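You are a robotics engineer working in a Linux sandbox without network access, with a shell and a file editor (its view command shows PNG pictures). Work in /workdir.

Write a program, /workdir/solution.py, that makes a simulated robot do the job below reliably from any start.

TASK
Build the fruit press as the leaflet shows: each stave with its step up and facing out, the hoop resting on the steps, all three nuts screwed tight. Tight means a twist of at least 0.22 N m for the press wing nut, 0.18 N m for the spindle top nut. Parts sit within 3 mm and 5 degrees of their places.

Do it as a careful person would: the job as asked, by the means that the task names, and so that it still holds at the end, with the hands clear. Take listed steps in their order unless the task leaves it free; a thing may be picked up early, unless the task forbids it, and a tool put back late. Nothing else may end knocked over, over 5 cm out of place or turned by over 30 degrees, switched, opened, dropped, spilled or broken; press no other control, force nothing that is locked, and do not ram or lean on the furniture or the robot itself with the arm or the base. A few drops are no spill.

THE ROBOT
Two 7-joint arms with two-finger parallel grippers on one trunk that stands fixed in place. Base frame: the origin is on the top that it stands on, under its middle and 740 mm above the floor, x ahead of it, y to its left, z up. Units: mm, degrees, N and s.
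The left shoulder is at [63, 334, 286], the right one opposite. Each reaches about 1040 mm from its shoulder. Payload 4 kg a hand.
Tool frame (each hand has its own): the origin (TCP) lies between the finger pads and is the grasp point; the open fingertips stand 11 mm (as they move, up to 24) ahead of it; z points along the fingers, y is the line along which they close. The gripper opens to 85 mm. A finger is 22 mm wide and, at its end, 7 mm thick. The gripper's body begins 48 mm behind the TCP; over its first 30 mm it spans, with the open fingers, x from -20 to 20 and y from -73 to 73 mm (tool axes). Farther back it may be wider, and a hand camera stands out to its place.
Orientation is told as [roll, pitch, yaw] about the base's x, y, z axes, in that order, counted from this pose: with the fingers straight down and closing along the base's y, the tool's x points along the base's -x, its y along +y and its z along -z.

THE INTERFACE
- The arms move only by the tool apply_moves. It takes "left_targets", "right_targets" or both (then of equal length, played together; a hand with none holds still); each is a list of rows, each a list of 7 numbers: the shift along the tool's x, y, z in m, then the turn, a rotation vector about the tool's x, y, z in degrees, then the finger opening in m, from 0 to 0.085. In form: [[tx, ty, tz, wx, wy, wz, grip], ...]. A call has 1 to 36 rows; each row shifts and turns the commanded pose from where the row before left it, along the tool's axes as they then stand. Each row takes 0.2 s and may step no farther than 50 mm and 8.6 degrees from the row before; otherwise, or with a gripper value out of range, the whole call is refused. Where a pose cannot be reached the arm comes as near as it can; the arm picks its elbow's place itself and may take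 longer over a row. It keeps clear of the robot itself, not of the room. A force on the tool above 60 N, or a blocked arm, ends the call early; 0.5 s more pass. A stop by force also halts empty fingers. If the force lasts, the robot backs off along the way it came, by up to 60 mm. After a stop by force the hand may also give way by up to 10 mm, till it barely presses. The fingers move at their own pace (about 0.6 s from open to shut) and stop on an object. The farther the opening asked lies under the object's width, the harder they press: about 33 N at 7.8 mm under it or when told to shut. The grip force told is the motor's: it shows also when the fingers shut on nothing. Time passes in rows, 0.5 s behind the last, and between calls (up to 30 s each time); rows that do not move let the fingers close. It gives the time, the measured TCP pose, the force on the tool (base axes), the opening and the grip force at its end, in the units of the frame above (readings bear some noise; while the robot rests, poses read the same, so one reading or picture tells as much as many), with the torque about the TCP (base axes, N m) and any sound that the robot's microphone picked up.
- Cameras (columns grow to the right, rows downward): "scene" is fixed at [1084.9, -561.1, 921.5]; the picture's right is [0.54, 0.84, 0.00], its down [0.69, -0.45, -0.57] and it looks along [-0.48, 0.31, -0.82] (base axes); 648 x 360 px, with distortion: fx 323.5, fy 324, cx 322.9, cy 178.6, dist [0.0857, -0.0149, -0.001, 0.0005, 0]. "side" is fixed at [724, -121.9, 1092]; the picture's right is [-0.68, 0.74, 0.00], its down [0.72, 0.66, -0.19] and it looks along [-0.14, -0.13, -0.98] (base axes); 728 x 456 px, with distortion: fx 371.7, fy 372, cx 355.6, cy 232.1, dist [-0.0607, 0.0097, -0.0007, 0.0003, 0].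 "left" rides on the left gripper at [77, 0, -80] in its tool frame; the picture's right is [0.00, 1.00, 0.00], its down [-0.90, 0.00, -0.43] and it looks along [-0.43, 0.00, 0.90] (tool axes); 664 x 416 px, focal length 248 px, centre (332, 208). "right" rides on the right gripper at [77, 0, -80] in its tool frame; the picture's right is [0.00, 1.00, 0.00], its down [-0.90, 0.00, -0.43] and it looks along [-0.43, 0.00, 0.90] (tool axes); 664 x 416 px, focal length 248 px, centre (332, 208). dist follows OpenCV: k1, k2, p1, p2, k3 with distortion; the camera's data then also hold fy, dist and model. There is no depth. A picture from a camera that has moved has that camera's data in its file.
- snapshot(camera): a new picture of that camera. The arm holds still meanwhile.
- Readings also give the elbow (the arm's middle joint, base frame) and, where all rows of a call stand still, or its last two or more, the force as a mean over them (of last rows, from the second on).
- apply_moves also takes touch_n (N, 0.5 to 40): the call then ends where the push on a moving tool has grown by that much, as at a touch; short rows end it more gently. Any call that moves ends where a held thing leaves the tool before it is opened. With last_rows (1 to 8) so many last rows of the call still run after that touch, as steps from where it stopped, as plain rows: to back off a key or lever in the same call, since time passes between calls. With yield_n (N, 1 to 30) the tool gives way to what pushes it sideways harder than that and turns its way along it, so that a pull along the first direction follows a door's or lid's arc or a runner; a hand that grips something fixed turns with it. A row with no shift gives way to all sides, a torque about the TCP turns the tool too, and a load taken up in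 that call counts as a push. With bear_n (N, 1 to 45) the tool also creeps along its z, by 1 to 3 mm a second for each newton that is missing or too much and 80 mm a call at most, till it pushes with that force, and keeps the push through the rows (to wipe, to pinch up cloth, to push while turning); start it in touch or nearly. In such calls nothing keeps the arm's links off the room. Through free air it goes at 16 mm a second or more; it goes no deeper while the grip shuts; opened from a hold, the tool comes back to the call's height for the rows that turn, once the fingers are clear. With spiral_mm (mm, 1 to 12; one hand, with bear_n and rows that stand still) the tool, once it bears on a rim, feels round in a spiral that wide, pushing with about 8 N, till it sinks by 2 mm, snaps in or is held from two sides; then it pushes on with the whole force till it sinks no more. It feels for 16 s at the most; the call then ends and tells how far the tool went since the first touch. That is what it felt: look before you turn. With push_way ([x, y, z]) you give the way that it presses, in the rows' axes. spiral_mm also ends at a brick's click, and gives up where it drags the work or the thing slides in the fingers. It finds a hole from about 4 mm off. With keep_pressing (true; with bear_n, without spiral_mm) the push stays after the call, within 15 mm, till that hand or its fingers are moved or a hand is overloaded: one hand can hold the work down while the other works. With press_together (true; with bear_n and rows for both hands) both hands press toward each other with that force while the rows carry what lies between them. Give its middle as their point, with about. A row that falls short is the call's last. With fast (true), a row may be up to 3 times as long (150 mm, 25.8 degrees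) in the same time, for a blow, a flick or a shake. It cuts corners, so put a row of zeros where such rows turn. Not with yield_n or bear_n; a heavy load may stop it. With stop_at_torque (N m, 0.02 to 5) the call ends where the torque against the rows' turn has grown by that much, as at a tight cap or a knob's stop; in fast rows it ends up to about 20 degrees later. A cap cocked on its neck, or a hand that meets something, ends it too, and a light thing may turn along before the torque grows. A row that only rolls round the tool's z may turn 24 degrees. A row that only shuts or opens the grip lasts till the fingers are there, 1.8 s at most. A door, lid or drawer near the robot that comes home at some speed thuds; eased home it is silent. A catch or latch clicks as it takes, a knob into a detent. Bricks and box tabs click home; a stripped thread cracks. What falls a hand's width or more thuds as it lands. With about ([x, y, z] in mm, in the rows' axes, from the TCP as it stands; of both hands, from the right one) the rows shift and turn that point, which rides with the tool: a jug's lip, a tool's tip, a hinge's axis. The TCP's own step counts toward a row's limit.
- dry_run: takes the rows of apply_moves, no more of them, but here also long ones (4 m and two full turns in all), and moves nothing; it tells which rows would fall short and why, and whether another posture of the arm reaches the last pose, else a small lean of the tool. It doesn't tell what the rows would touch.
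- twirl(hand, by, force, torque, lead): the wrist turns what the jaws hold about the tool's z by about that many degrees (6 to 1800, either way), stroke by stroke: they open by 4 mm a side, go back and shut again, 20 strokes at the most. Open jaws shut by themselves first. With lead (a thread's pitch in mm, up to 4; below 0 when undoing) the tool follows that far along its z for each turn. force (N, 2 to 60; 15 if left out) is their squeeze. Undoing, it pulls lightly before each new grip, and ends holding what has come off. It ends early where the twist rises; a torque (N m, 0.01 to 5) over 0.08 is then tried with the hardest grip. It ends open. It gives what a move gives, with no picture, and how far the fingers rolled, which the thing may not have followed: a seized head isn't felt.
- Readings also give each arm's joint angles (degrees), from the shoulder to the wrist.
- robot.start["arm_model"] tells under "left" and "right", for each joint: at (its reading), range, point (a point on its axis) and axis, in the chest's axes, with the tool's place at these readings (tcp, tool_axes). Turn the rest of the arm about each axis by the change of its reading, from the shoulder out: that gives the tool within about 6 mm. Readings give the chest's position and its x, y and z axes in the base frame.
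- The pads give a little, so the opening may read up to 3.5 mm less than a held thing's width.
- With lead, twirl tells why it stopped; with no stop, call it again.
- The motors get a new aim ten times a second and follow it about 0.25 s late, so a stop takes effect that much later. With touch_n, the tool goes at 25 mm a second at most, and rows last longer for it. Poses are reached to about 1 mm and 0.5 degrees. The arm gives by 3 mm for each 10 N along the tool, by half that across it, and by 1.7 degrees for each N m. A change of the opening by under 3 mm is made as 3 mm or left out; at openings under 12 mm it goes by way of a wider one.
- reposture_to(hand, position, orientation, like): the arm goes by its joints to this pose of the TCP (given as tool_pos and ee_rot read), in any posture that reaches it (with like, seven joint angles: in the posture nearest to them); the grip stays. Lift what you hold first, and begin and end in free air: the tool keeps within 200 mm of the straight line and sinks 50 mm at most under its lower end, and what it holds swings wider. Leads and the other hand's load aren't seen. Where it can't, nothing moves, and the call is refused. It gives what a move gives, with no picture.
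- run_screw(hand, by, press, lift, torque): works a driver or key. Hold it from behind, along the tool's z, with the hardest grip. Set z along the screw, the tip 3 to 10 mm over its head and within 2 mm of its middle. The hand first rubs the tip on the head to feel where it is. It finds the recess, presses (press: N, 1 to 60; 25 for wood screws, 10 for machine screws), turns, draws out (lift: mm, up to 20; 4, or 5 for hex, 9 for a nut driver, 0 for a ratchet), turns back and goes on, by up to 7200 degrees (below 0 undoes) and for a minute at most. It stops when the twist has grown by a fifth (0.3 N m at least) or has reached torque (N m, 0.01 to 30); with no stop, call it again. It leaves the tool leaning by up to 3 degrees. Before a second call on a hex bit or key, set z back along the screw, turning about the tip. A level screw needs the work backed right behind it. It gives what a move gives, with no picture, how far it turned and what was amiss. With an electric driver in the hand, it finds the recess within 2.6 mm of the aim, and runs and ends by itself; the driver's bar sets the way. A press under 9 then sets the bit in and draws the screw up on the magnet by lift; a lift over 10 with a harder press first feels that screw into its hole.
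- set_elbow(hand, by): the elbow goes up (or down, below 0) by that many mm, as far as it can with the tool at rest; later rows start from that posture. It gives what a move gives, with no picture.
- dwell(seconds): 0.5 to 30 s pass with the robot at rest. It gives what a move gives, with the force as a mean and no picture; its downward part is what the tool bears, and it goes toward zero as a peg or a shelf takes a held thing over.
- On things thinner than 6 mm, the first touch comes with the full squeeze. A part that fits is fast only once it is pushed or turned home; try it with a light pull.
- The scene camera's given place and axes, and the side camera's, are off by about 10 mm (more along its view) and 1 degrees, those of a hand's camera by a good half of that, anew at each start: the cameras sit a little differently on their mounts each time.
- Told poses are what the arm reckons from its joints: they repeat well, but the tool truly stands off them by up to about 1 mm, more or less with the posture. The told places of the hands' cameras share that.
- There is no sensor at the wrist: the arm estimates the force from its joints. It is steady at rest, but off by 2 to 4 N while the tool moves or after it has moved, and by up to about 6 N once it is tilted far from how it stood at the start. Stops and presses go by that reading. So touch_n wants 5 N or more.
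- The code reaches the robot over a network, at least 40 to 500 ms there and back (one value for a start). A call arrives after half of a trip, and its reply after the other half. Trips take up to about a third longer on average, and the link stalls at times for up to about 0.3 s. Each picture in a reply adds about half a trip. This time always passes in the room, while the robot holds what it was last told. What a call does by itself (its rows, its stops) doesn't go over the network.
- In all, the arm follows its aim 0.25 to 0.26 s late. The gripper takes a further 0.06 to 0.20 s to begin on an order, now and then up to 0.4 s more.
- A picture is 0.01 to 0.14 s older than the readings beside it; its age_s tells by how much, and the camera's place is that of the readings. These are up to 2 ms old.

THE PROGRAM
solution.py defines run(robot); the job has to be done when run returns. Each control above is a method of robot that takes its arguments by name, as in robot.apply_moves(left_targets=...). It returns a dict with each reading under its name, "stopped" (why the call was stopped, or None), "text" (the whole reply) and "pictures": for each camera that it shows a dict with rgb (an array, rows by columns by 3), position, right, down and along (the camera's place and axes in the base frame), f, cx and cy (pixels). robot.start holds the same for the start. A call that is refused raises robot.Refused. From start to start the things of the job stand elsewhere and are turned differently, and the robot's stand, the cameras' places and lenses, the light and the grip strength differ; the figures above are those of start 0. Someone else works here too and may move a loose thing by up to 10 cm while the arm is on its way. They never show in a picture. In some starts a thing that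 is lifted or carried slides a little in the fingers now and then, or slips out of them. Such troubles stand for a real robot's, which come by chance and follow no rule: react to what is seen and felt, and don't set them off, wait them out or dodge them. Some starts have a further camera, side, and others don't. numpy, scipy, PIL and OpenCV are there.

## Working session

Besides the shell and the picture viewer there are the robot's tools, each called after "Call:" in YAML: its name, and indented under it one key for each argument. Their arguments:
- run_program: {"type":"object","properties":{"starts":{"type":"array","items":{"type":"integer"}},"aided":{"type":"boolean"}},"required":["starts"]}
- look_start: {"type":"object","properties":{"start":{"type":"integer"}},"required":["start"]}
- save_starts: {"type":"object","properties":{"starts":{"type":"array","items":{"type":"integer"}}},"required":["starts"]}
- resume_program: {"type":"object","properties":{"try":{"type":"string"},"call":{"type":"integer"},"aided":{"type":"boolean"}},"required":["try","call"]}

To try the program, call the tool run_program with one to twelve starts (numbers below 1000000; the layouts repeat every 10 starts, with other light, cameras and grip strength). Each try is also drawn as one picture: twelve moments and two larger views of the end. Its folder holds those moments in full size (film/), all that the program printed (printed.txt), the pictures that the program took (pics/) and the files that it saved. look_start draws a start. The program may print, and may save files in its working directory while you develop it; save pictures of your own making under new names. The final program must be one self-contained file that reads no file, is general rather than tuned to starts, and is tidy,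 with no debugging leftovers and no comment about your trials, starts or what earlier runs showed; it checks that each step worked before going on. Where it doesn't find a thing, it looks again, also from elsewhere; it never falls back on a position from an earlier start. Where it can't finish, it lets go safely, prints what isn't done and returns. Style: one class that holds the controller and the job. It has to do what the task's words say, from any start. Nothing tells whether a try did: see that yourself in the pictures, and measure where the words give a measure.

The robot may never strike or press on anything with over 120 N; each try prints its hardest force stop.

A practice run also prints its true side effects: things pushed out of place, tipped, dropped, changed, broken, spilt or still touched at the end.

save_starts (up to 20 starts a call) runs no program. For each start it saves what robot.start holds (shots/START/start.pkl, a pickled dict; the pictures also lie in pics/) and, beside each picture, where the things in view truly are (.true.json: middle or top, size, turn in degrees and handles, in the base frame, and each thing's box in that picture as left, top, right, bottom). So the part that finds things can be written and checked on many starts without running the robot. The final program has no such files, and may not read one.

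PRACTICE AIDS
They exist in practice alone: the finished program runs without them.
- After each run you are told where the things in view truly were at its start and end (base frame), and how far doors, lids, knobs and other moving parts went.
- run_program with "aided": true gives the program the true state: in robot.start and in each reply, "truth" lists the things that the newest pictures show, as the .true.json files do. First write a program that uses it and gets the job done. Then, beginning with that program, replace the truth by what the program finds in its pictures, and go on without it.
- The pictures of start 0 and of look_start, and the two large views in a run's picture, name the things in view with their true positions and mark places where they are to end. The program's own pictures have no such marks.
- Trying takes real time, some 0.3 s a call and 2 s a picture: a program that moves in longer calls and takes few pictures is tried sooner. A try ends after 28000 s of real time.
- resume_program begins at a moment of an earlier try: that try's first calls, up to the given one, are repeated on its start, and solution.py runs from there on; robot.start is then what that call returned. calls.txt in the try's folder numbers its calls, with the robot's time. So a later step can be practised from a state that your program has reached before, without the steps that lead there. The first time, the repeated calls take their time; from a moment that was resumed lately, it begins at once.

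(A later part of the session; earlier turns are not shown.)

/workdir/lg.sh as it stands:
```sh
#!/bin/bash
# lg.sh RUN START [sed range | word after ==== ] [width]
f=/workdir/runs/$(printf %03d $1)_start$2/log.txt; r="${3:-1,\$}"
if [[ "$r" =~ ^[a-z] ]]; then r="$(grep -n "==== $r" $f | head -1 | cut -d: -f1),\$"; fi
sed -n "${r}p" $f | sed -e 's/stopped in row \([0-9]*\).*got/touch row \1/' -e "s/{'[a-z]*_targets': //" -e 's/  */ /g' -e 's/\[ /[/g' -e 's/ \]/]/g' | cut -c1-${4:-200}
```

View /workdir/runs/023_start66/film.png

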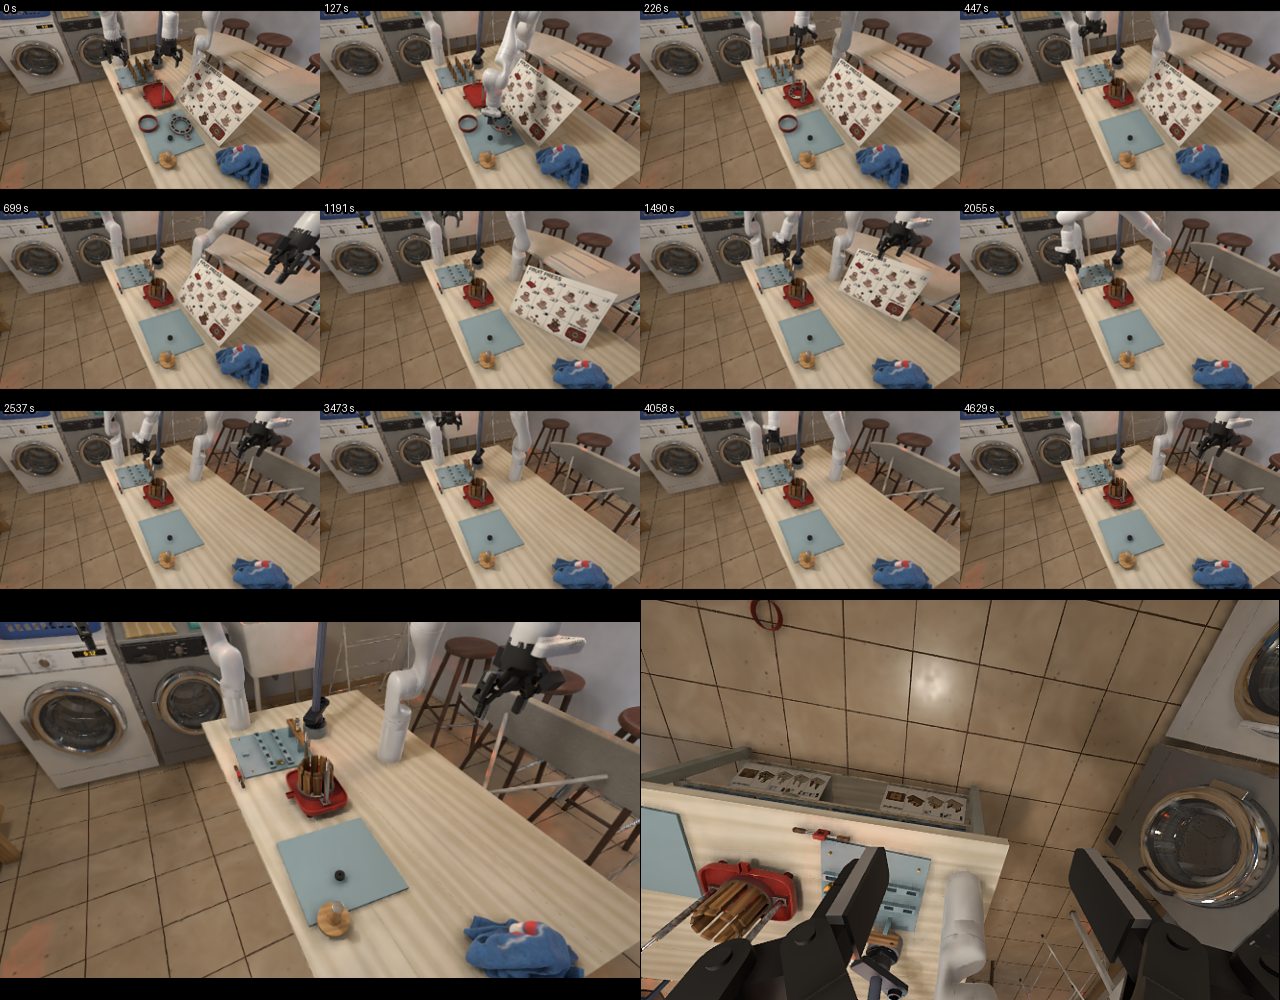

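```bash
cd /workdir; ./lg.sh 23 66 441,470 220; echo ...; ./lg.sh 23 66 896,945 200 | grep -v snap
```

```text
PLAN hoop left final True score 1.3 w4 grip [53.5, 0.0, 43.4] rpy [0.0, 0.0, -90.0] tilt 0->0 to [368.7, 131.0, 118.0] rpy [0.0, 0.0, 161.7] 3.6s
#202 t416.6 l travel.set_fingers 1 at [578.7 209.6 138.1] [28.6 -2.9 -139.9] F [-1.4 1.3 0.3] Tz 0.25 gap 18.0 0.0 J [-2 32 -3 106 -44 33 -5]
#203 t418.8 l approach.travel 8 at [668.5 157.7 106.2] [-0.2 0.2 -89.8] F [-0.3 2.9 1.9] Tz 0.24 gap 18.0 0.1 J [31 58 38 58 -32 74 -88]
#204 snap v069
 approach hoop 0.67 n721 by [-0.1, 0.3, -0.4] [-0.1, -0.2, 0.0]
 refit hoop 0.59 n261 by [-0.1, 0.3, -0.1] [0.2, -0.1, -0.0]
#205 t421.8 l fetch.grasp 4 10 at [668.3 158. 51.3] [-0.2 0. -90.] F [0.1 0. 1.5] Tz 0.37 gap 18.0 0.1 J [31 61 36 61 -34 67 -87]
#206 t423.2 l squeeze.set_fingers 1 at [668. 158.2 52.2] [0.3 0.2 -90.] F [0. 0. 1.1] Tz 0.24 gap 3.6 25.6 J [31 61 36 62 -34 66 -86]
#207 t424.1 l advance.fetch 2 at [667.9 158.3 81.7] [0.4 0.2 -90.] F [-0.9 1.3 -0.1] Tz 0.04 gap 4.0 26.0 J [31 58 37 61 -33 69 -87]
#208 snap v070
 check_hold hoop 0.29 n196 by [1.0, 0.2, -1.2] [0.0, -0.7, -0.1]
 slid? 0.34 in tool [-1.0, 0.1, 6.2] [-0.3, 0.0, 0.0]
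 slid? 0.37 in tool [-0.9, 0.5, 5.4] [-0.9, 0.1, 0.1]
#209 t427.3 l fit_in.travel 33 at [615.1 156.2 309.5] [0.1 0.1 -119.7] F [0.2 0.6 0.7] Tz 0.37 gap 0.0 23.1 J [31 41 35 50 -22 94 -65] 
 >> ['heard: thud, thud', 'stopped in row 10 (left hand): the held thing left the tool; the commanded pose is now the measured one']
Setback with the hoop: the hand was stopped on its way (stopped in row 10 (left hand): the held thing left the tool; the commanded pose is now the measured one).
#210 t428.3 l let_go.set_fingers 1 at [615.2 156.3 309.7] [0.1 0.1 -119.7] F [0.3 0.6 0.5] Tz 0.36 gap 18.0 0.0 J [31 41 35 50 -22 94 -65]
#211 t429.2 l let_go.rise 2 at [615.3 156. 339.3] [0.1 0.1 -119.7] F [0.8 2.3 2.3] Tz 0.14 gap 18.0 0.1 J [30 41 35 44 -22 99 -66]
#212 t431.2 l peek.travel 5 at [592.9 142.9 145.8] [-18.8 7.1 -126.4] F [-0.5 1.7 2.] Tz 0.15 gap 18.0 0.2 J [37 58 34 50 -15 93 -67]
#213 t432.6 l travel.set_fingers 1 at [592.3 143.2 145.6] [-18.9 7. -126.3] F [-1.1 1.2 1.8] Tz 0.22 gap 85.2 0.0 J [37 58 34 50 -15 93 -67]
#214 snap v071
#215 t434.8 l peek.travel 6 at [531.1 87.9 107.4] [-36.2 36.3 -162.] F [-2.2 3. 2.8] Tz -0.07 gap 85.2 0.2 J [71 64 45 72 7 72 -74]
#216 snap v072
 recognise hoop 0.07 n547 by [-0.6, -0.3, 0.6] [0.8, 1.8, 0.0]
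 match hoop near [568, 182, 21] 1t 0.07 n565 [540.3, 183.1, 7.4] rpy [3.1, -1.3, -0.0] 0.1s
 match hoop near [540, 182, 20] 16t 0.09 n531 [520.9, 207.0, 6.3] rpy [-4.2, 5.0, -0.3] 0.4s
 match hoop near [568, 182, 21] 184t 0.11 n402 [550.7, 186.3, 42.9] rpy [104.6, 0.2, -47.8] 1.5s
 match hoop near [541, 178, 40] 16t 0.10 n318 [521.7, 190.0, 24.7] rpy [107.1, 8.0, -46.3] 0.4s
EXAMINED hoop False None
#217 t440.4 l overview.withdraw 8 at [529.8 87.5 399.2] [-36.2 36.3 -162.1] F [-0.8 2.8 3.1] Tz 0.0 gap 85.2 0.1 J [67 47 49 47 16 104 -54]
...
Setback with the hoop: it is nowhere to be seen.
#439 t1016.5 l overview.withdraw 7 at [334.3 -153.5 399.9] [-28.3 -3. 110.] F [-0.9 3. 2.] Tz 0.01 gap 85.2 0.0 J [68 39 -20 43 41 107 -4]
#440 t1019.3 l overview.travel 11 at [300.8 -66.6 383.6] [0. 25.6 -165.] F [-1.2 2.3 -1.2] Tz 0.18 gap 85.2 0.0 J [70 19 -8 76 28 87 -94]
#442 t1024.1 l overview.travel 20 at [353.9 -24.6 384.2] [-0.1 25.4 44.6] F [-1.2 2.7 -0.1] Tz 0.3 gap 85.2 0.0 J [11 26 -39 70 -9 88 89]
#444 t1027.8 l overview.travel 15 at [569.3 97.1 378.2] [0.2 45.7 155.] F [-1.5 1.9 0.8] Tz 0.21 gap 85.2 0.1 J [12 6 -13 104 2 24 -1]
#446 t1030.6 l overview.travel 9 at [478.5 406.4 383.9] [0.1 25.8 104.9] F [-0.3 1.3 0.] Tz 0.13 gap 85.2 0.0 J [-48 20 -29 77 -16 89 96]
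#448 t1033.0 l overview.travel 8 at [378.3 219.7 396.2] [0. 10.6 160.2] F [-1. 1.9 0.4] Tz 0.25 gap 85.2 0.0 J [-47 -7 -56 94 -8 79 11]
#450 t1036.3 l overview.travel 13 at [499.3 341. 383.3] [0. 25.6 -104.8] F [-0.2 1.4 -0.3] Tz 0.32 gap 85.2 0.1 J [-13 20 -43 79 38 92 -104]
 match leaflet near [519, 313, 132] 60t 0.26 n545 [619.7, 409.6, 0.0] rpy [0.0, 0.0, 48.0] 6.6s
 match leaflet near [219, -107, 132] 60t 0.26 n335 [198.5, -262.8, 0.0] rpy [0.0, 0.0, 38.2] 3.6s
 match hoop near [538, 688, 10] 1t 0.22 n252 [535.2, 713.5, 15.1] rpy [2.1, 3.7, 0.1] 0.2s
 match hoop near [286, 448, 22] 1t 0.28 n609 [309.0, 453.3, -7.8] rpy [0.2, -4.5, -0.0] 0.2s
 match hoop near [430, 580, 22] 1t 0.10 n478 [421.1, 609.2, 26.0] rpy [3.5, 1.0, 0.0] 0.2s
 match plunger near [792, 325, 10] 9t 0.59 n650 [783.0, 321.5, 4.5] rpy [7.8, 6.4, 90.9] 0.3s
 match wing nut near [194, 81, 10] 27t 0.67 n797 [198.2, 87.9, 7.6] rpy [88.7, -18.6, -43.4] 0.7s
 match wing nut near [258, -52, 10] 27t 0.63 n584 [263.9, -56.6, 15.1] rpy [89.2, 16.4, -140.6] 1.0s
 match bar near [311, 475, 10] 108t 0.33 n527 [316.4, 472.4, 22.3] rpy [95.0, 0.2, 29.3] 1.7s
 match bar near [380, -154, 10] 108t 0.79 n692 [380.4, -146.1, 16.3] rpy [90.0, -0.8, 42.4] 0.9s
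 match top nut near [-46, -324, 22] 19t 0.18 n179 [-55.7, -338.0, -4.3] rpy [-5.2, 0.5, 0.0] 0.1s
 match top nut near [45, -58, 10] 19t 0.20 n105 [30.5, -67.7, 11.3] rpy [95.2, -0.0, 40.5] 0.4s
 match top nut near [663, 305, 22] 19t 0.59 n472 [665.5, 304.2, 6.6] rpy [3.6, -1.9, 0.0] 0.4s
WORLD 
 base [368.7, 131.0, 0.0] rpy [0.0, 0.0, 41.7] 
 rack [180.7, -114.9, 0.0] rpy [0.0, 0.0, 41.5] 
 mat [621.5, 288.2, 0.0] rpy [0.0, 0.0, 41.4] 
 leaflet [619.7, 409.6, 0.0] rpy [0.0, 0.0, 48.0] 
 ring [368.7, 131.0, 30.0] rpy [0.0, 0.0, -138.3] 
 hoop None 
 plunger [783.0, 321.5, 6.9] rpy [7.8, 6.4, 90.9] 
 beam [109.8, -34.7, 53.6] rpy [0.0, 0.0, 41.5] 
 wing nut [198.2, 87.9, 8.6] rpy [88.7, -18.6, -43.4] 
 wing nut [263.9, -56.6, 16.6] rpy [89.2, 16.4, -140.6] 
 bar [380.4, -146.1, 16.3] rpy [90.0, 0.0, 42.4] 
 top nut [665.5, 304.2, 8.6] rpy [3.6, -1.9, 0.0]
#452 t1053.8 l peek.travel 22 at [344.5 474.2 225.7] [-5.1 13.1 -0.2] F [-2.2 2.4 4.8] Tz 0.21 gap 85.6 0.4 J [-41 18 -19 103 6 73 -161] 
 >> ['stopped in row 22 (left hand): the force on the tool passed its limit at 75 N (the readings are from after the stop); the commanded pose is now the measured one']
Looking from elsewhere: the hand was stopped on its way (stopped in row 22 (left hand): the force on the tool passed its limit at 75 N (the readings are from after the stop); the commanded pose is now
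#453 t1055.0 l peek.travel 5 at [350.8 478.6 224.] [-7.8 8.1 -5.6] F [-0.3 2. 2.4] Tz 0.38 gap 85.2 0.0 J [-44 17 -19 104 3 70 -151] 
 >> ['stopped in row 3 (left hand): the force on the tool passed its limit at 92 N (the readings are from after the stop); the commanded pose is now the measured one']
Looking from elsewhere: the hand was stopped on its way (stopped in row 3 (left hand): the force on the tool passed its limit at 92 N (the readings are from after the stop); the commanded pose is now 
#454 t1056.0 l peek.travel 3 at [352.3 478.1 220.5] [-5.6 7.3 -2.8] F [-1.4 2.9 5.4] Tz 0.62 gap 85.6 0.5 J [-42 16 -18 106 4 67 -154] 
 >> ['stopped in row 3 (left hand): the force on the tool passed its limit at 78 N (the readings are from after the stop); the commanded pose is now the measured one']
Looking from elsewhere: the hand was stopped on its way (stopped in row 3 (left hand): the force on the tool passed its limit at 78 N (the readings are from after the stop); the commanded pose is now 
#455 t1060.2 l change_to.travel 18 at [390.1 564.1 398.1] [-0.3 -0.4 -145.8] F [0.1 0.1 -0.4] Tz 0.22 gap 85.2 0.0 J [-64 17 -41 74 11 93 -9]
```

```bash
cd /workdir; for s in 63; do grep -n "==== [^s]\|PLAN\|EXAMINED\|Setback\|Looking from\|Leaving\|LANDED" runs/023_start$s/log.txt | cut -c1-190 | grep -v "PLAN stave" | head -90; done
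```

```text
65:==== ring: call 29, t61.1, real 236 s, cpu 46 s, 227 MB
73:EXAMINED ring True [814.9, -146.3, 8.0] rpy [0.0, 0.0, -0.5]
74:PLAN ring right final True score 0.3 w24.5 grip [19.0, 47.2, 30.8] rpy [-0.0, 10.0, -18.0] tilt 10->10 to [554.4, -159.6, 30.0] rpy [0.0, 0.0, -0.6] 7.6s
508:==== hoop: call 233, t444.0, real 870 s, cpu 84 s, 227 MB
517:EXAMINED hoop True [782.4, -354.2, 8.0] rpy [-0.0, 0.0, -0.2]
518:PLAN hoop right final True score 1.3 w4 grip [53.5, 0.0, 43.4] rpy [0.0, 0.0, 90.0] tilt 0->0 to [553.9, -159.0, 118.0] rpy [0.0, 0.0, 119.1] 1.7s
550:==== plunger: call 253, t474.5, real 917 s, cpu 88 s, 227 MB
559:EXAMINED plunger True [946.6, -341.4, 8.0] rpy [-0.0, 0.0, 0.0]
560:PLAN plunger right final False score -5.7 w26 grip [-6.5, 0.0, 89.7] rpy [0.0, 40.0, 180.0] tilt 40->40 to [414.7, 41.8, 0.0] rpy [0.0, 0.0, 120.0] 1.6s
591:EXAMINED plunger True [415.5, 44.2, 0.0] rpy [-0.0, -0.0, -0.0]
592:PLAN plunger right final True score 1.9 w26 grip [0.0, 0.0, 97.0] rpy [0.0, 0.0, 0.0] tilt 0->0 to [554.7, -158.2, 30.0] rpy [0.0, 0.0, -160.9] 2.1s
622:==== beam: call 293, t555.2, real 1013 s, cpu 97 s, 227 MB
623:PLAN beam right final True score 4.5 w10 grip [0.0, 0.0, 86.0] rpy [0.0, 0.0, -90.0] tilt 0->0 to [555.1, -158.6, 170.0] rpy [0.0, 0.0, -0.5] 1.0s
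656:==== wing nut: call 308, t576.9, real 1047 s, cpu 99 s, 227 MB
667:EXAMINED wing nut True [365.6, -341.7, 8.0] rpy [-0.0, 0.0, -5.5]
668:PLAN wing nut right final False score -3.2 w42 grip [0.0, -2.3, 28.7] rpy [0.0, -10.0, 90.0] tilt 10->10 to [375.6, 41.3, 0.0] rpy [0.0, 0.0, -150.0] 19.2s
696:EXAMINED wing nut True [375.1, 42.6, 0.0] rpy [-0.0, -0.0, 29.6]
697:PLAN wing nut right final True score 4.4 w42 grip [0.0, 0.0, 28.9] rpy [0.0, 0.0, -90.0] tilt 0->0 to [473.6, -157.4, 186.0] rpy [0.0, 0.0, -0.9] 1.7s
721:LANDED wing nut True calls 2 [-0.1, -0.5, 7.3] [0.4, -0.4, -0.2]
769:EXAMINED wing nut True [472.2, -158.9, 187.3] rpy [1.9, -2.1, 156.8]
796:==== wing nut: call 407, t823.0, real 1570 s, cpu 124 s, 227 MB
807:EXAMINED wing nut True [125.9, -213.0, 13.2] rpy [121.4, 0.2, -91.1]
808:PLAN wing nut left final False score -24.3 w42 grip [0.0, 17.8, 5.8] rpy [180.0, -50.0, 90.0] tilt 9->40 to [359.8, -264.6, 26.3] rpy [90.0, 0.0, 84.5] 37.9s
820:Setback with the wing nut: the fingers did not get hold of it.
831:EXAMINED wing nut True [129.3, -219.4, 8.7] rpy [-89.1, -19.8, 92.1]
832:PLAN wing nut left final False score -0.1 w12.0R grip [24.0, -17.0, 14.9] rpy [-104.7, 57.0, -168.0] tilt 10->10 to [354.7, 31.3, 9.7] rpy [-89.1, -19.8, 2.1] 11.6s
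866:EXAMINED wing nut True [354.0, 29.9, 8.6] rpy [-89.6, -18.2, 1.1]
867:PLAN wing nut left final False score -26.8 w17.2 grip [-3.9, 22.1, 8.6] rpy [-90.0, 0.0, 10.0] tilt 8->10 to [211.3, -179.8, 26.3] rpy [90.0, 0.0, 84.5] 58.0s
896:EXAMINED wing nut True [212.7, -182.0, 25.1] rpy [92.8, 16.2, 84.5]
897:PLAN wing nut left final False score -15.2 w42 grip [0.0, 18.7, 22.3] rpy [0.0, 70.0, 90.0] tilt 28->52 to [374.3, 41.2, 2.7] rpy [18.0, 0.0, 150.0] 26.1s
925:EXAMINED wing nut True [374.0, 39.4, 0.0] rpy [0.0, 0.0, 151.0]
926:PLAN wing nut right final True score -0.6 w42 grip [0.0, 0.0, 28.9] rpy [0.0, 0.0, -90.0] tilt 0->0 to [636.3, -160.0, 186.0] rpy [0.0, 0.0, -0.9] 3.4s
952:LANDED wing nut True calls 2 [-0.2, -0.0, 7.6] [0.0, 0.1, 0.2]
990:EXAMINED wing nut True [634.3, -162.9, 189.9] rpy [-0.0, 0.0, -8.9]
1032:==== bar: call 567, t1275.5, real 2455 s, cpu 233 s, 307 MB
1043:EXAMINED bar True [256.1, -332.3, 17.1] rpy [-0.0, -0.0, -5.1]
1044:PLAN bar right final True score 0.7 w27.6 grip [10.0, 0.0, 23.3] rpy [0.0, -30.0, 180.0] tilt 30->30 to [552.7, -158.4, 230.5] rpy [0.0, 0.0, 177.4] 0.3s
1074:==== top nut: call 587, t1313.6, real 2510 s, cpu 240 s, 307 MB
1085:EXAMINED top nut True [952.5, -146.0, 8.0] rpy [0.0, 0.0, -59.7]
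1086:PLAN top nut right final False score -6.6 w27 grip [-7.8, 0.0, 28.7] rpy [0.0, 45.0, 180.0] tilt 45->45 to [472.0, 61.1, 0.0] rpy [0.0, 0.0, -60.0] 4.5s
1116:EXAMINED top nut True [469.9, 62.3, 0.0] rpy [0.0, 0.0, -0.0]
1117:PLAN top nut right final True score 4.7 w27 grip [0.0, 0.0, 29.0] rpy [0.0, 0.0, 0.0] tilt 0->0 to [552.0, -158.9, 242.5] rpy [0.0, 0.0, 57.8] 6.0s
1141:LANDED top nut True calls 2 [-0.0, -0.3, 6.8] [-0.2, 0.1, 0.1]
1182:EXAMINED top nut False None
1234:EXAMINED top nut False None
1255:EXAMINED top nut False None
1277:EXAMINED top nut False None
1295:EXAMINED top nut False None
1377:EXAMINED top nut False None
1378:Looking from elsewhere: found no clear way for the hand.
1379:Looking from elsewhere: found no clear way for the hand.
1380:Looking from elsewhere: found no clear way for the hand.
1381:Looking from elsewhere: found no clear way for the hand.
1382:Looking from elsewhere: found no clear way for the hand.
1383:Looking from elsewhere: found no clear way for the hand.
1384:Looking from elsewhere: found no clear way for the hand.
1420:EXAMINED top nut False None
1421:EXAMINED top nut False None
1443:EXAMINED top nut False None
1463:EXAMINED top nut False None
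1464:Setback with the top nut: it is nowhere to be seen.
1522:EXAMINED top nut False None
1526:Looking from elsewhere: the hand was stopped on its way (stopped in row 5 (right hand): the arm was blocked (hand on something outside); the commanded pose is now the measured one).
1529:Looking from elsewhere: the hand was stopped on its way (stopped in row 2 (right hand): the arm was blocked (hand on something outside); the commanded pose is now the measured one).
1547:EXAMINED top nut False None
1565:EXAMINED top nut False None
1583:EXAMINED top nut False None
1670:EXAMINED top nut True [661.1, -187.0, 27.4] rpy [64.5, -6.2, 88.6]
1671:PLAN top nut right final False score -9.6 w27 grip [-16.4, 0.0, 28.5] rpy [0.0, 60.0, 180.0] tilt 27->60 to [472.5, 61.6, 0.0] rpy [0.0, 0.0, -30.0] 3.3s
1677:Setback with the top nut: it is not where it was seen.
1696:EXAMINED top nut False None
1751:EXAMINED top nut False None
1770:EXAMINED top nut False None
1807:EXAMINED top nut True [761.5, 247.4, 20.6] rpy [141.3, 18.9, 53.8]
1808:EXAMINED top nut True [761.5, 247.4, 20.6] rpy [141.3, 18.9, 53.8]
1809:PLAN top nut left final False score -33.0 w27 grip [-11.6, 0.0, -3.1] rpy [180.0, 30.0, 0.0] tilt 12->60 to [392.5, 41.6, 13.6] rpy [150.0, 90.0, 0.0] 52.7s
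1815:Setback with the top nut: it is not where it was seen.
1834:EXAMINED top nut False None
1890:EXAMINED top nut False None
1908:EXAMINED top nut False None
1927:EXAMINED top nut False None
1945:EXAMINED top nut False None
2032:EXAMINED top nut False None
2071:EXAMINED top nut False None
2072:EXAMINED top nut False None
2090:EXAMINED top nut False None
2112:EXAMINED top nut False None
2113:Setback with the top nut: it is nowhere to be seen.
2166:EXAMINED top nut False None
2188:EXAMINED top nut False None
```

```bash
cd /workdir; ./lg.sh 23 63 1141,1183 250 | grep -v "run_down" ; ./lg.sh 23 63 1141,1183 250 | grep -c run_down; echo; grep -n "stopped in row\|stopped (" runs/023_start63/log.txt | grep -v "touch\|Looking\|Setback\|torque" | cut -c1-170
```

```text
LANDED top nut True calls 2 [-0.0, -0.3, 6.8] [-0.2, 0.1, 0.1]
 >> ['stopped in row 8 (right hand): the torque grew by the amount asked; the commanded pose is now the measured one']
#640 t1475.0 r screw.twirl_tight 90 30 1.25 0.3 at [553.4 -160.3 273.8] [0.2 0.2 140.] F [0.5 -0.1 -0.5] Tz -0.07 gap 39.1 0.1 J [28 31 16 72 -8 79 -53] 
 >> ['fingers rolled: 90.0', 'strokes: 2']
#641 t1507.9 r screw.twirl_tight 360 30 1.25 0.3 at [552.5 -159.6 272.9] [0.1 0.1 140.1] F [0.2 1.9 -0.7] Tz 0.02 gap 39.1 0.0 J [29 31 18 72 -9 78 -52] 
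 >> ['fingers rolled: 360.0', 'strokes: 4']
#642 t1551.2 r screw.twirl_tight 720 30 1.25 0.3 at [553.1 -159.6 271.9] [0.2 0.3 139.8] F [0.7 0.5 -0.8] Tz 0.18 gap 39.1 0.1 J [29 31 17 72 -8 78 -53] 
 >> ['fingers rolled: 399.0', 'strokes: 5', 'stopped: the twist at the wrist rose to the torque asked for']
#643 t1552.5 r twirl_tight.set_fingers 1 at [553.1 -159.6 271.9] [0.2 0.3 139.8] F [0.8 0.6 -0.8] Tz 0.19 gap 42.5 0.0 J [29 31 17 72 -8 78 -53]
#644 t1553.6 r screw.rise 2 at [552.8 -159.6 317.5] [0.2 0.3 139.8] F [0.6 1.8 -0.8] Tz -0.18 gap 42.5 0.1 J [28 30 17 65 -8 86 -53]
#645 t1555.1 r peek.travel 3 at [518.7 -136. 302.8] [4. 12.6 151.2] F [0.6 0.3 0.2] Tz -0.1 gap 41.9 0.1 J [42 24 17 79 6 74 -57]
#646 t1556.3 r travel.set_fingers 1 at [518.7 -135.9 302.6] [4. 12.5 151.2] F [0.6 0. 0.] Tz -0.11 gap 84.9 0.0 J [42 24 17 79 6 74 -57]
#647 snap v155
#648 t1558.5 r peek.travel 6 at [497.1 -137.8 273.6] [36.3 36.3 -168.] F [1.4 0.1 0.2] Tz -0.04 gap 84.9 0.0 J [68 25 21 104 48 61 -77]
#649 snap v156
 recognise top nut 0.57 n301 by [0.5, -1.8, -2.4] [-2.4, 0.1, -0.0]
 match top nut near [552, -158, 256] 19t 0.23 n301 [553.1, -160.2, 242.5] rpy [-2.4, -0.4, 0.0] 0.4s
 match top nut near [553, -160, 253] 16t 0.23 n301 [553.1, -160.2, 242.5] rpy [-2.3, -0.4, -0.0] 0.3s
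 match top nut near [552, -158, 256] 106t 0.23 n302 [553.2, -160.2, 242.5] rpy [2.2, -1.5, -120.4] 1.0s
 match top nut near [553, -160, 253] 16t 0.23 n301 [553.1, -160.2, 242.5] rpy [1.7, -2.0, -120.3] 0.3s
 match top nut near [633, -83, 10] 19t 0.09 n45 [638.9, -99.9, 3.8] rpy [90.8, -0.0, 164.2] 0.3s
 match top nut near [642, -89, 4] 16t 0.09 n46 [641.6, -99.8, -3.5] rpy [88.9, 10.6, 165.0] 0.3s
 match top nut near [633, -83, 10] 106t 0.10 n44 [636.3, -99.3, 9.3] rpy [86.0, 0.6, 165.3] 0.6s
 match top nut near [639, -89, 10] 16t 0.10 n45 [638.6, -99.2, 2.2] rpy [86.5, 11.3, 165.7] 0.3s
EXAMINED top nut False None
#650 t1563.8 r overview.withdraw 4 at [496.8 -137.9 400.2] [36.2 36.3 -168.1] F [2.1 0.9 0.2] Tz -0.27 gap 84.9 0.0 J [68 17 20 90 45 77 -61]
17

99:      >> ["stopped in row 23 (right hand): the force on the tool changed by as much as was asked; the commanded pose now lies on the row's line, as far along as the to
109:      >> ["stopped in row 12 (right hand): the force on the tool changed by as much as was asked; the commanded pose now lies on the row's line, as far along as the t
112:      >> ["stopped in row 1 (right hand): the force on the tool changed by as much as was asked; the commanded pose now lies on the row's line, as far along as the to
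121:      >> ["stopped in row 14 (right hand): the force on the tool changed by as much as was asked; the commanded pose now lies on the row's line, as far along as the t
132:      >> ["stopped in row 16 (right hand): the force on the tool changed by as much as was asked; the commanded pose now lies on the row's line, as far along as the t
134:      >> ["stopped in row 4 (right hand): the force on the tool changed by as much as was asked; the commanded pose now lies on the row's line, as far along as the to
144:      >> ["stopped in row 7 (right hand): the force on the tool changed by as much as was asked; the commanded pose now lies on the row's line, as far along as the to
181:      >> ["stopped in row 8 (right hand): the force on the tool changed by as much as was asked; the commanded pose now lies on the row's line, as far along as the to
183:      >> ["stopped in row 4 (right hand): the force on the tool changed by as much as was asked; the commanded pose now lies on the row's line, as far along as the to
191:      >> ["stopped in row 10 (right hand): the force on the tool changed by as much as was asked; the commanded pose now lies on the row's line, as far along as the t
226:      >> ["stopped in row 8 (right hand): the force on the tool changed by as much as was asked; the commanded pose now lies on the row's line, as far along as the to
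228:      >> ["stopped in row 4 (right hand): the force on the tool changed by as much as was asked; the commanded pose now lies on the row's line, as far along as the to
236:      >> ["stopped in row 9 (right hand): the force on the tool changed by as much as was asked; the commanded pose now lies on the row's line, as far along as the to
238:      >> ["stopped in row 4 (right hand): the force on the tool changed by as much as was asked; the commanded pose now lies on the row's line, as far along as the to
720:      >> ["stopped in row 9 (right hand): the force on the tool changed by as much as was asked; the commanded pose now lies on the row's line, as far along as the to
951:      >> ["stopped in row 8 (right hand): the force on the tool changed by as much as was asked; the commanded pose now lies on the row's line, as far along as the to
1015:      >> ['stopped in row 5 (right hand): the held thing left the tool; the commanded pose is now the measured one']
1103:      >> ["stopped in row 2 (right hand): the force on the tool changed by as much as was asked; the commanded pose now lies on the row's line, as far along as the t
1140:      >> ["stopped in row 8 (right hand): the force on the tool changed by as much as was asked; the commanded pose now lies on the row's line, as far along as the t
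1525:      >> ['stopped in row 5 (right hand): the arm was blocked (hand on something outside); the commanded pose is now the measured one']
1528:      >> ['stopped in row 2 (right hand): the arm was blocked (hand on something outside); the commanded pose is now the measured one']
3626:      >> ['stopped in row 9 (left hand): the force on the tool passed its limit at 134 N (the readings are from after the stop); the commanded pose is now the measur
3629:      >> ['stopped in row 4 (left hand): the force on the tool passed its limit at 104 N (the readings are from after the stop); the commanded pose is now the measur
3632:      >> ['stopped in row 3 (left hand): the force on the tool passed its limit at 95 N (the readings are from after the stop); the commanded pose is now the measure
3635:      >> ['stopped in row 2 (left hand): the force on the tool passed its limit at 69 N (the readings are from after the stop); the commanded pose is now the measure
3638:      >> ['stopped in row 5 (left hand): the force on the tool passed its limit at 65 N (the readings are from after the stop); the commanded pose is now the measure
3643:      >> ['stopped in row 4 (left hand): the force on the tool passed its limit at 69 N (the readings are from after the stop); the commanded pose is now the measure
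3646:      >> ['stopped in row 7 (left hand): the force on the tool passed its limit at 83 N (the readings are from after the stop); the commanded pose is now the measure
3649:      >> ['stopped in row 3 (left hand): the force on the tool passed its limit at 83 N (the readings are from after the stop); the commanded pose is now the measure
3652:      >> ['stopped in row 4 (left hand): the force on the tool passed its limit at 67 N (the readings are from after the stop); the commanded pose is now the measure
```

```bash
cd /workdir; n=$(grep -n "Setback" runs/023_start65/log.txt | head -1 | cut -d: -f1); ./lg.sh 23 65 $((n-22)),$((n+110)) 210 | grep -v "snap\|match"
```

```text
 refit base 0.48 n998 by [-0.2, -0.2, 0.0] [0.0, 0.0, 0.4]
 align stave 0.76 n204 by [-0.0, 0.1, 0.0] [0.0, 0.0, -0.1]
#99 t241.6 r press.press 10 7 at [503.4 -152.4 128.5] [0. 7.6 71.3] F [-0.7 -1.1 3.2] Tz 0.1 gap 12.0 29.7 J [15 38 -17 89 18 61 -147]
 PRESSED stave to 0.8 off aim [0.3 -0.5 -2.8] grip [1.5, 0.2, -7.1] rpy [0.1, -0.3, 0.2]
LOWERED stave True calls 1 [0.4, 0.1, 0.8] [0.1, 0.0, -0.4]
#100 t242.7 r let_go.set_fingers 1 at [503.8 -152.3 127.2] [0. 7.6 71.3] F [0.3 -0.6 -0.4] Tz -0.01 gap 24.0 0.0 J [15 38 -17 89 18 60 -147]
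#101 t243.9 r let_go.rise 3 at [503.7 -152.3 182.8] [0. 7.5 71.3] F [0.1 0. -1.7] Tz -0.29 gap 24.0 0.0 J [15 34 -17 85 16 68 -145]
 refit stave 0.53 n161 by [0.6, 0.2, 0.1] [-0.2, 0.3, 0.0]
 off seat stave [0.9 0.1 0.4]
 off seat stave [0.9 0.1 0.4]
==== stave: call 102, t243.9, real 491 s, cpu 66 s, 224 MB
PLAN stave right final True score 1.7 w12 grip [0.0, 0.0, 90.5] rpy [0.0, 0.0, 180.0] tilt 0->0 to [579.9, -128.6, 30.0] rpy [0.0, 0.0, 143.8] 0.5s
#103 t249.6 r approach.travel 20 at [321.5 -257.1 154.8] [0. -0.2 178.8] F [-0.4 0. 0.5] Tz -0.02 gap 24.0 0.0 J [-15 12 -34 129 10 42 -28]
 refit rack 0.41 n967 by [0.3, 0.0, 0.0] [0.0, 0.0, -0.1]
 refit stave 0.49 n165 by [-0.4, 0.2, -0.0] [0.1, -0.0, -0.4]
 facing margin 0.09
#105 t252.9 r fetch.grasp 4 10 at [322.2 -257.2 99.8] [0. -0.1 178.8] F [1.1 0.4 0.5] Tz 0.07 gap 24.0 0.1 J [-9 20 -30 134 21 30 -39]
#106 t254.4 r squeeze.set_fingers 1 at [322. -257.3 99.5] [0. -0.1 178.8] F [1. 0.4 0.4] Tz 0.07 gap 12.0 29.8 J [-9 20 -30 134 21 30 -39]
#107 t255.5 r advance.fetch 2 at [321.8 -256.8 129.8] [0. -0.1 178.8] F [-0.4 -0.9 -0.7] Tz -0.26 gap 12.0 9.2 J [-13 16 -34 132 15 36 -33]
Setback with the stave: it slipped out of the fingers.
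#109 t257.1 r let_go.set_fingers 1 at [321.7 -256.8 129.7] [0. -0.1 178.8] F [-0.6 -0.8 -0.5] Tz -0.26 gap 24.0 0.0 J [-13 16 -34 132 15 36 -33]
#110 t258.2 r let_go.rise 2 at [322.4 -257.3 159.9] [0. 0. 178.8] F [-0.9 -0.7 -1.9] Tz -0.31 gap 24.0 0.1 J [-16 11 -36 128 10 43 -28]
#111 t260.3 r peek.travel 5 at [306.2 -272.8 182.3] [-10.3 -0.3 146.3] F [-0.3 -0.7 -0.3] Tz -0.12 gap 24.0 0.0 J [-28 0 -30 135 -13 41 -26]
#112 t261.6 r travel.set_fingers 1 at [306.4 -272.8 182.8] [-10.2 -0.1 146.3] F [-0.7 -0.6 -0.5] Tz -0.13 gap 85.2 0.0 J [-28 0 -30 135 -13 41 -26]
#114 t265.6 r peek.travel 13 at [300.6 -250.7 182.9] [9.9 0.1 -116.2] F [-0.7 -0.9 -0.7] Tz 0.01 gap 85.2 0.1 J [-13 0 -40 134 12 40 28]
 recognise stave 0.53 n377 by [-0.0, 0.4, 0.1] [0.6, 0.2, -0.1]
EXAMINED stave True [321.7, -256.9, 8.0] rpy [-0.0, -0.0, -1.3]
PLAN stave right final True score -0.5 w12 grip [0.0, 0.0, 97.5] rpy [0.0, 0.0, 0.0] tilt 0->0 to [579.9, -128.6, 30.0] rpy [0.0, 0.0, 143.8] 0.7s
#116 t269.1 r travel.set_fingers 1 at [300.6 -250.9 182.9] [9.9 0.2 -116.4] F [-0.7 -0.9 -0.6] Tz 0.0 gap 24.0 0.1 J [-13 0 -40 134 12 40 28]
#117 t273.6 r approach.travel 19 at [322. -256.2 161.6] [0. -0.1 -1.2] F [-0.5 -0.9 0.2] Tz -0.1 gap 24.0 0.0 J [-9 10 -28 129 7 43 155]
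 approach stave 0.50 n538 by [0.2, -0.8, 0.0] [-0.1, 0.1, 1.0]
 refit stave 0.53 n182 by [-0.7, -0.5, 0.0] [-0.3, 0.4, -0.4]
 facing margin 0.19
#119 t276.9 r fetch.grasp 4 10 at [322.3 -257.1 106.5] [-0.1 0.6 -0.8] F [-0.6 -0.5 0.9] Tz -0.03 gap 24.0 0.0 J [-7 19 -27 133 16 32 146]
#120 t278.2 r squeeze.set_fingers 1 at [322.4 -257.2 106.7] [-0.1 0.6 -0.8] F [-0.5 -0.6 1.1] Tz -0.04 gap 12.0 29.8 J [-7 19 -27 133 16 32 146]
#121 t279.4 r advance.fetch 2 at [321.9 -257.4 137.1] [-0.1 0.6 -0.8] F [-0.4 -1.2 -1.3] Tz -0.15 gap 12.0 29.1 J [-10 14 -30 130 11 38 151]
 check_hold stave 0.23 n133 by [0.4, -1.3, 0.0] [-0.5, -0.0, 0.2]
 slid? 0.51 in tool [-1.3, -1.3, 10.3] [0.5, -0.0, -0.3]
 slid? 0.51 in tool [-1.3, -1.2, 9.8] [0.4, -0.3, -0.5]
#123 t287.9 r fit_in.travel 36 at [581.3 -129.5 251.3] [0.3 0. 143.7] F [-1.3 -1.3 0.6] Tz -0.18 gap 6.0 28.8 J [20 37 -2 65 2 79 -58]
Setback with the stave: it slipped out of the fingers.
#125 t289.5 r let_go.set_fingers 1 at [580.9 -129.7 250.6] [0.5 -0.1 143.7] F [-1. -1.2 0.5] Tz -0.17 gap 24.0 0.1 J [20 37 -2 64 2 79 -58]
#126 t290.6 r let_go.rise 2 at [580.7 -129.6 280.6] [0.5 0. 143.7] F [0.5 -0.4 -0.2] Tz -0.29 gap 24.0 0.1 J [20 36 -2 60 2 84 -58]
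#127 t292.2 r peek.travel 3 at [588. -107.4 183.1] [10.2 -0.3 153.5] F [-1. 0. -0.2] Tz -0.21 gap 24.0 0.1 J [25 48 -2 57 7 84 -54]
#128 t293.5 r travel.set_fingers 1 at [587.1 -106.9 183.3] [10.1 -0.4 153.5] F [-0.9 -0.1 -0.6] Tz -0.2 gap 85.2 0.0 J [25 48 -2 57 7 84 -54]
#130 t296.7 r peek.travel 9 at [560. -123.1 183.6] [-10.1 -0.3 86.3] F [-0.1 -1. 0.] Tz -0.15 gap 85.2 0.1 J [34 32 14 89 -4 51 -114]
 recognise stave 0.19 n319 by [0.3, -0.2, -1.8] [-0.2, -0.3, -0.4]
#132 t317.9 r peek.travel 5 at [560.4 -114.9 184.1] [-7.4 23.3 117.3] F [0.7 -1.1 0.3] Tz -0.04 gap 85.2 0.0 J [46 35 15 87 18 55 -105]
#134 t320.9 r peek.travel 7 at [633.1 -174.5 189.7] [14.9 -13.4 95.5] F [-1.6 -0.1 -0.4] Tz -0.17 gap 85.2 0.0 J [9 57 3 39 -16 99 -90]
 recognise stave 0.30 n248 by [0.8, 1.2, 0.1] [1.4, -0.1, -0.5]
EXAMINED stave False None
EXAMINED stave False None
#136 t343.9 r overview.travel 12 at [303.4 66. 387.5] [-0.1 25.4 165.] F [0.6 -1.1 -0.2] Tz -0.05 gap 85.2 0.1 J [68 19 -11 75 29 88 -94]
#138 t349.7 r overview.travel 20 at [353.3 25.2 384.2] [-0.2 25.7 -45.] F [-0.3 -0.9 -0.2] Tz -0.08 gap 85.2 0.2 J [10 26 -40 70 -9 88 88]
#140 t353.7 r overview.travel 15 at [568.5 -97.1 378.1] [-0.4 45.4 -155.3] F [-1.1 -1.8 0.7] Tz 0.08 gap 85.2 0.1 J [11 7 -14 104 3 24 -2]
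#142 t356.9 r overview.travel 9 at [476.6 -407.4 384.4] [0.5 25.8 -104.9] F [-0.6 0.1 -1.1] Tz -0.03 gap 85.2 0.1 J [-50 19 -31 78 -16 88 96]
#144 t359.6 r overview.travel 8 at [376.3 -219.4 396.6] [0.3 10.4 -160.1] F [-0.1 -1.4 -0.5] Tz -0.02 gap 85.2 0.1 J [-48 -8 -57 94 -8 80 11]
#146 t363.2 r overview.travel 13 at [497.7 -340.9 384.2] [0.1 25.3 104.8] F [-0.5 0.1 0.] Tz -0.16 gap 85.2 0.0 J [-15 20 -46 79 39 93 -105]
WORLD 
 base [550.4, -168.9, 0.0] rpy [0.0, 0.0, -0.2] 
 rack [270.7, -221.6, 0.0] rpy [0.0, 0.0, -1.0] 
 mat [835.3, -229.4, 0.0] rpy [0.0, 0.0, -0.0] 
 leaflet [806.3, -51.9, 0.0] rpy [0.0, 0.0, -3.3] 
 ring [550.4, -168.9, 30.0] rpy [0.0, 0.0, -0.2] 
 hoop [684.6, -352.6, 4.6] rpy [1.8, -4.4, -0.0] 
 plunger [827.4, -275.9, 8.0] rpy [0.0, 0.0, 45.0] 
 beam [272.5, -114.6, 53.6] rpy [0.0, 0.0, -1.0] 
 wing nut [136.3, -339.6, 17.7] rpy [96.5, -12.8, 81.2] 
 wing nut [133.1, -255.7, 8.6] rpy [80.0, 6.0, -73.9] 
 bar [321.1, -394.7, 13.4] rpy [90.0, 0.0, 157.8] 
 top nut [937.1, -375.6, 3.7] rpy [14.2, -19.7, -2.2]
```

```bash
cd /workdir; n=$(grep -n "passed its limit" runs/023_start65/log.txt | head -1 | cut -d: -f1); ./lg.sh 23 65 $((n-30)),$((n+75)) 190 | grep -v "match\|>>\|set_fingers"; sed -n '/^WORLD/,+4p' runs/023_start65/log.txt | head -5
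```

```text
#160 snap v054
 recognise stave 0.32 n456 by [-0.6, 2.1, -1.6] [18.7, -1.0, -1.2]
#161 t461.3 r peek.travel 7 at [466.2 337.4 120.3] [7.2 23.5 -56.7] F [-0.2 -0.5 -1.4] Tz -0.12 gap 85.2 0.0 J [47 69 -16 30 -5 68 72]
#162 snap v055
#163 t464.2 r peek.travel 8 at [412.9 363.4 130.5] [18.9 -27.9 -24.5] F [11.6 -15.1 11.6] Tz -0.38 gap 84.9 0.1 J [76 64 6 40 27 62 76]
#164 snap v056
 recognise stave 0.34 n299 by [1.3, -0.2, -2.7] [1.8, 2.5, -0.7]
EXAMINED stave True [344.7, 386.6, 12.4] rpy [-78.6, -85.2, -101.4]
EXAMINED stave True [344.7, 386.6, 12.4] rpy [-78.6, -85.2, -101.4]
PLAN stave left final False score -15.2 w12 grip [16.9, 0.0, 75.7] rpy [0.0, 60.0, 0.0] tilt 29->60 to [450.4, 71.1, 0.0] rpy [0.0, 0.0, 60.0] 1.0s
#165 t480.9 r change_to.travel 33 at [408.2 -553.5 402.8] [1. -0.2 147.1] F [0.2 -0.5 0.9] Tz -0.05 gap 85.2 0.0 J [1 16 47 74 -11 95 11]
#166 t484.0 r change_to.swing_to at [387.4 -564.6 399.7] [-0.2 -0.2 145.1] F [1.2 -1. -0.7] Tz -0.23 gap 85.2 0.1 J [-34 12 2 76 -1 92 2]
#168 t488.1 l approach.travel 10 at [414.1 420.5 163.8] [-8.7 -24. -170.5] F [-2. 1. 3.] Tz -0.08 gap 25.2 0.0 J [-12 35 -6 92 11 78 -6] 
Setback with the stave: the hand was stopped on its way (stopped in row 10 (left hand): the force on the tool passed its limit at 96 N (the readings are from after the stop); the commanded p
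PLAN stave left final False score -14.5 w12 grip [16.9, 0.0, 75.7] rpy [0.0, 60.0, 0.0] tilt 29->60 to [450.4, 71.1, 0.0] rpy [0.0, 0.0, -120.0] 1.0s
#169 t490.5 l approach.travel 3 at [416.2 416.5 163.4] [-9.8 -25.4 -171.2] F [0.5 -2.3 6.3] Tz -0.1 gap 25.2 0.1 J [-10 36 -5 91 11 79 -6] 
Setback with the stave: the hand was stopped on its way (stopped in row 3 (left hand): the force on the tool passed its limit at 91 N (the readings are from after the stop); the commanded po
PLAN stave left final False score 0.8 w12.0R grip [24.5, -1.0, 51.4] rpy [5.1, 89.0, 0.4] tilt 0->0 to [414.2, 35.1, 18.4] rpy [-78.6, -85.2, -56.4] 7.5s
#171 t499.6 l approach.travel 4 at [410.7 413.7 163.9] [-7.2 -13.8 -174.2] F [0.4 -0.4 3.8] Tz -0.05 gap 20.7 0.2 J [-13 27 -8 103 12 65 -6] 
Setback with the stave: the hand was stopped on its way (stopped in row 3 (left hand): the force on the tool passed its limit at 93 N (the readings are from after the stop); the commanded po
PLAN stave left final False score -17.0 w12 grip [16.9, 0.0, 75.7] rpy [0.0, 60.0, 0.0] tilt 29->60 to [450.4, 71.1, 0.0] rpy [0.0, 0.0, -120.0] 0.9s
#172 t501.7 l approach.travel 3 at [413.5 409.2 163.7] [-8.9 -19. -174.2] F [-0.1 0.5 3.8] Tz 0.06 gap 19.5 0.5 J [-10 31 -7 98 12 71 -7] 
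Setback with the stave: the hand was stopped on its way (stopped in row 3 (left hand): the force on the tool passed its limit at 95 N (the readings are from after the stop); the commanded po
#173 t503.6 l overview.withdraw 6 at [412.2 412.5 398.4] [-8.1 -18.8 -174.5] F [-0.5 0.7 0.6] Tz 0.01 gap 19.2 0.0 J [-11 20 -7 69 10 110 2]
#174 t507.3 l overview.travel 15 at [188.8 -116.4 384.5] [-0.2 25.2 -179.9] F [0.7 -0.1 0.7] Tz -0.07 gap 19.2 0.1 J [62 24 -45 74 41 95 -104]
#176 snap v057
#177 t520.8 l travel.swing_to at [250.3 -88.7 384.4] [-0.1 25.6 30.] F [-3.2 0.2 -1.] Tz 0.21 gap 84.9 0.0 J [48 21 -1 72 -25 92 101]
#178 t521.7 l overview.travel 1 at [250.3 -88.8 384.4] [0. 25.6 30.] F [-3.2 0.2 -0.9] Tz 0.21 gap 84.9 0.0 J [48 21 -1 72 -25 92 101]
#179 snap v058
#180 t525.7 l overview.travel 15 at [491.1 -25.9 379.] [0.2 45.7 140.3] F [0. -1.5 0.7] Tz 0.1 gap 84.9 0.1 J [54 6 17 105 -7 24 7]
#181 snap v059
#182 t528.9 l overview.travel 9 at [482.6 296.4 384.1] [0. 25.7 90.] F [-0.9 -1.5 0.9] Tz 0.06 gap 84.9 0.2 J [-4 17 14 78 -28 93 108]
#183 snap v060
#184 t531.8 l overview.travel 8 at [337.3 141.4 397.3] [0. 10.8 145.] F [0.1 0. 1.8] Tz -0.14 gap 84.9 0.1 J [12 -5 -20 95 -2 78 4]
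#185 snap v061
#186 t535.4 l overview.travel 13 at [485.6 226.5 384.1] [-0.2 25.6 -120.1] F [-0.2 -0.9 1.1] Tz 0.08 gap 84.9 0.1 J [22 16 -13 80 29 88 -96]
#187 snap v062
#188 t539.0 l change_to.travel 9 at [387.8 563.8 400.4] [0. -0.2 -145.1] F [-0.6 0.4 -1.4] Tz 0.04 gap 84.9 0.1 J [-41 12 -7 75 2 92 -1]
#189 t541.1 l change_to.swing_to at [387.3 565.6 400.2] [0. -0.2 -145.] F [-1.6 -0.1 -1.3] Tz 0.07 gap 84.9 0.0 J [-36 12 1 75 0 93 1]
#190 t542.0 r overview.withdraw 1 at [386.6 -565.4 399.3] [-0.2 -0.3 145.1] F [0.6 -2. -0.7] Tz -0.21 gap 85.2 0.0 J [-34 12 2 76 -1 92 2]
#191 t547.4 r overview.travel 18 at [300. 65.8 387.9] [-0.3 25.3 164.8] F [-0.3 -1.7 0.8] Tz 0.11 gap 85.2 0.1 J [52 22 -36 75 37 92 -101]
#192 snap v063
#193 t553.9 r overview.travel 22 at [353.9 26.3 384.4] [0.1 25.5 -44.9] F [-1. -0.8 0.1] Tz -0.17 gap 85.2 0.0 J [9 27 -43 70 -8 88 87]
#194 snap v064
#195 t558.0 r overview.travel 15 at [570.2 -96.5 379.7] [-0.4 45.5 -155.1] F [-0.7 -2.2 0.6] Tz 0.23 gap 85.2 0.0 J [10 7 -16 104 3 24 -2]
#196 snap v065
#197 t561.3 r overview.travel 9 at [479.1 -405.9 384.4] [0.3 25.6 -104.9] F [-0.2 -0.5 -0.9] Tz -0.02 gap 85.2 0.0 J [-50 20 -33 77 -15 88 95]
#198 snap v066
#199 t564.0 r overview.travel 8 at [378.5 -218.3 396.7] [0.3 10.5 -159.9] F [0. -0.6 0.] Tz 0.05 gap 85.2 0.1 J [-50 -7 -59 94 -8 80 12]
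#200 snap v067
#201 t568.4 r overview.travel 17 at [499.9 -339.8 383.6] [0.1 25.6 105.1] F [0. -0.9 0.7] Tz 0.17 gap 85.2 0.0 J [-14 21 -45 79 39 93 -105]
#202 snap v068
#203 t572.0 r peek.travel 7 at [335. -218.4 201.4] [18.4 7.2 96.5] F [0.1 0.1 0.4] Tz -0.06 gap 85.2 0.1 J [-10 28 -48 105 18 77 -130]
#204 snap v069
#205 t578.0 r travel.swing_to at [212.3 -125.2 260.4] [0.3 41.6 120.3] F [0.4 -1.7 0.7] Tz -0.14 gap 85.2 0.1 J [82 19 -1 108 24 88 -151]
#206 t579.3 r peek.travel 3 at [212.2 -125.6 175.] [0.4 41.8 120.3] F [0.2 -1.1 1.3] Tz 0.13 gap 85.2 0.0 J [82 28 0 115 25 74 -158]
#207 snap v070
#208 t583.0 r peek.travel 8 at [522.4 -122.1 226.6] [-8.5 19.3 87.3] F [-0.2 -1.4 -0.2] Tz -0.11 gap 85.2 0.1 J [43 34 12 79 15 73 -129]
#209 snap v071
#210 t585.8 r peek.travel 7 at [589.9 -236.3 218.9] [-0.1 -16.6 120.3] F [0. -0.2 -0.2] Tz -0.09 gap 85.2 0.0 J [-2 41 -6 66 -11 81 -61]
#211 snap v072
#212 t589.1 r peek.travel 7 at [771.9 -220.6 202.] [-7.5 23.3 147.2] F [-0.4 -1.5 -0.3] Tz 0.18 gap 85.2 0.0 J [13 46 0 61 14 52 -51]
#213 snap v073
#214 t592.5 r peek.travel 11 at [719.5 -121.3 136.6] [51.6 12.5 -134.7] F [-0.9 -2.5 2.1] Tz 0.28 gap 85.2 0.1 J [46 55 17 78 55 46 -38]
#215 snap v074
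WORLD 
   base [550.0, -168.8, 0.0] rpy [0.0, 0.0, 0.0] 
   rack [270.4, -221.5, 0.0] rpy [0.0, 0.0, -0.9] 
   mat [835.3, -229.4, 0.0] rpy [0.0, 0.0, -0.0] 
   leaflet [806.3, -51.9, 0.0] rpy [0.0, 0.0, -3.3] 
```

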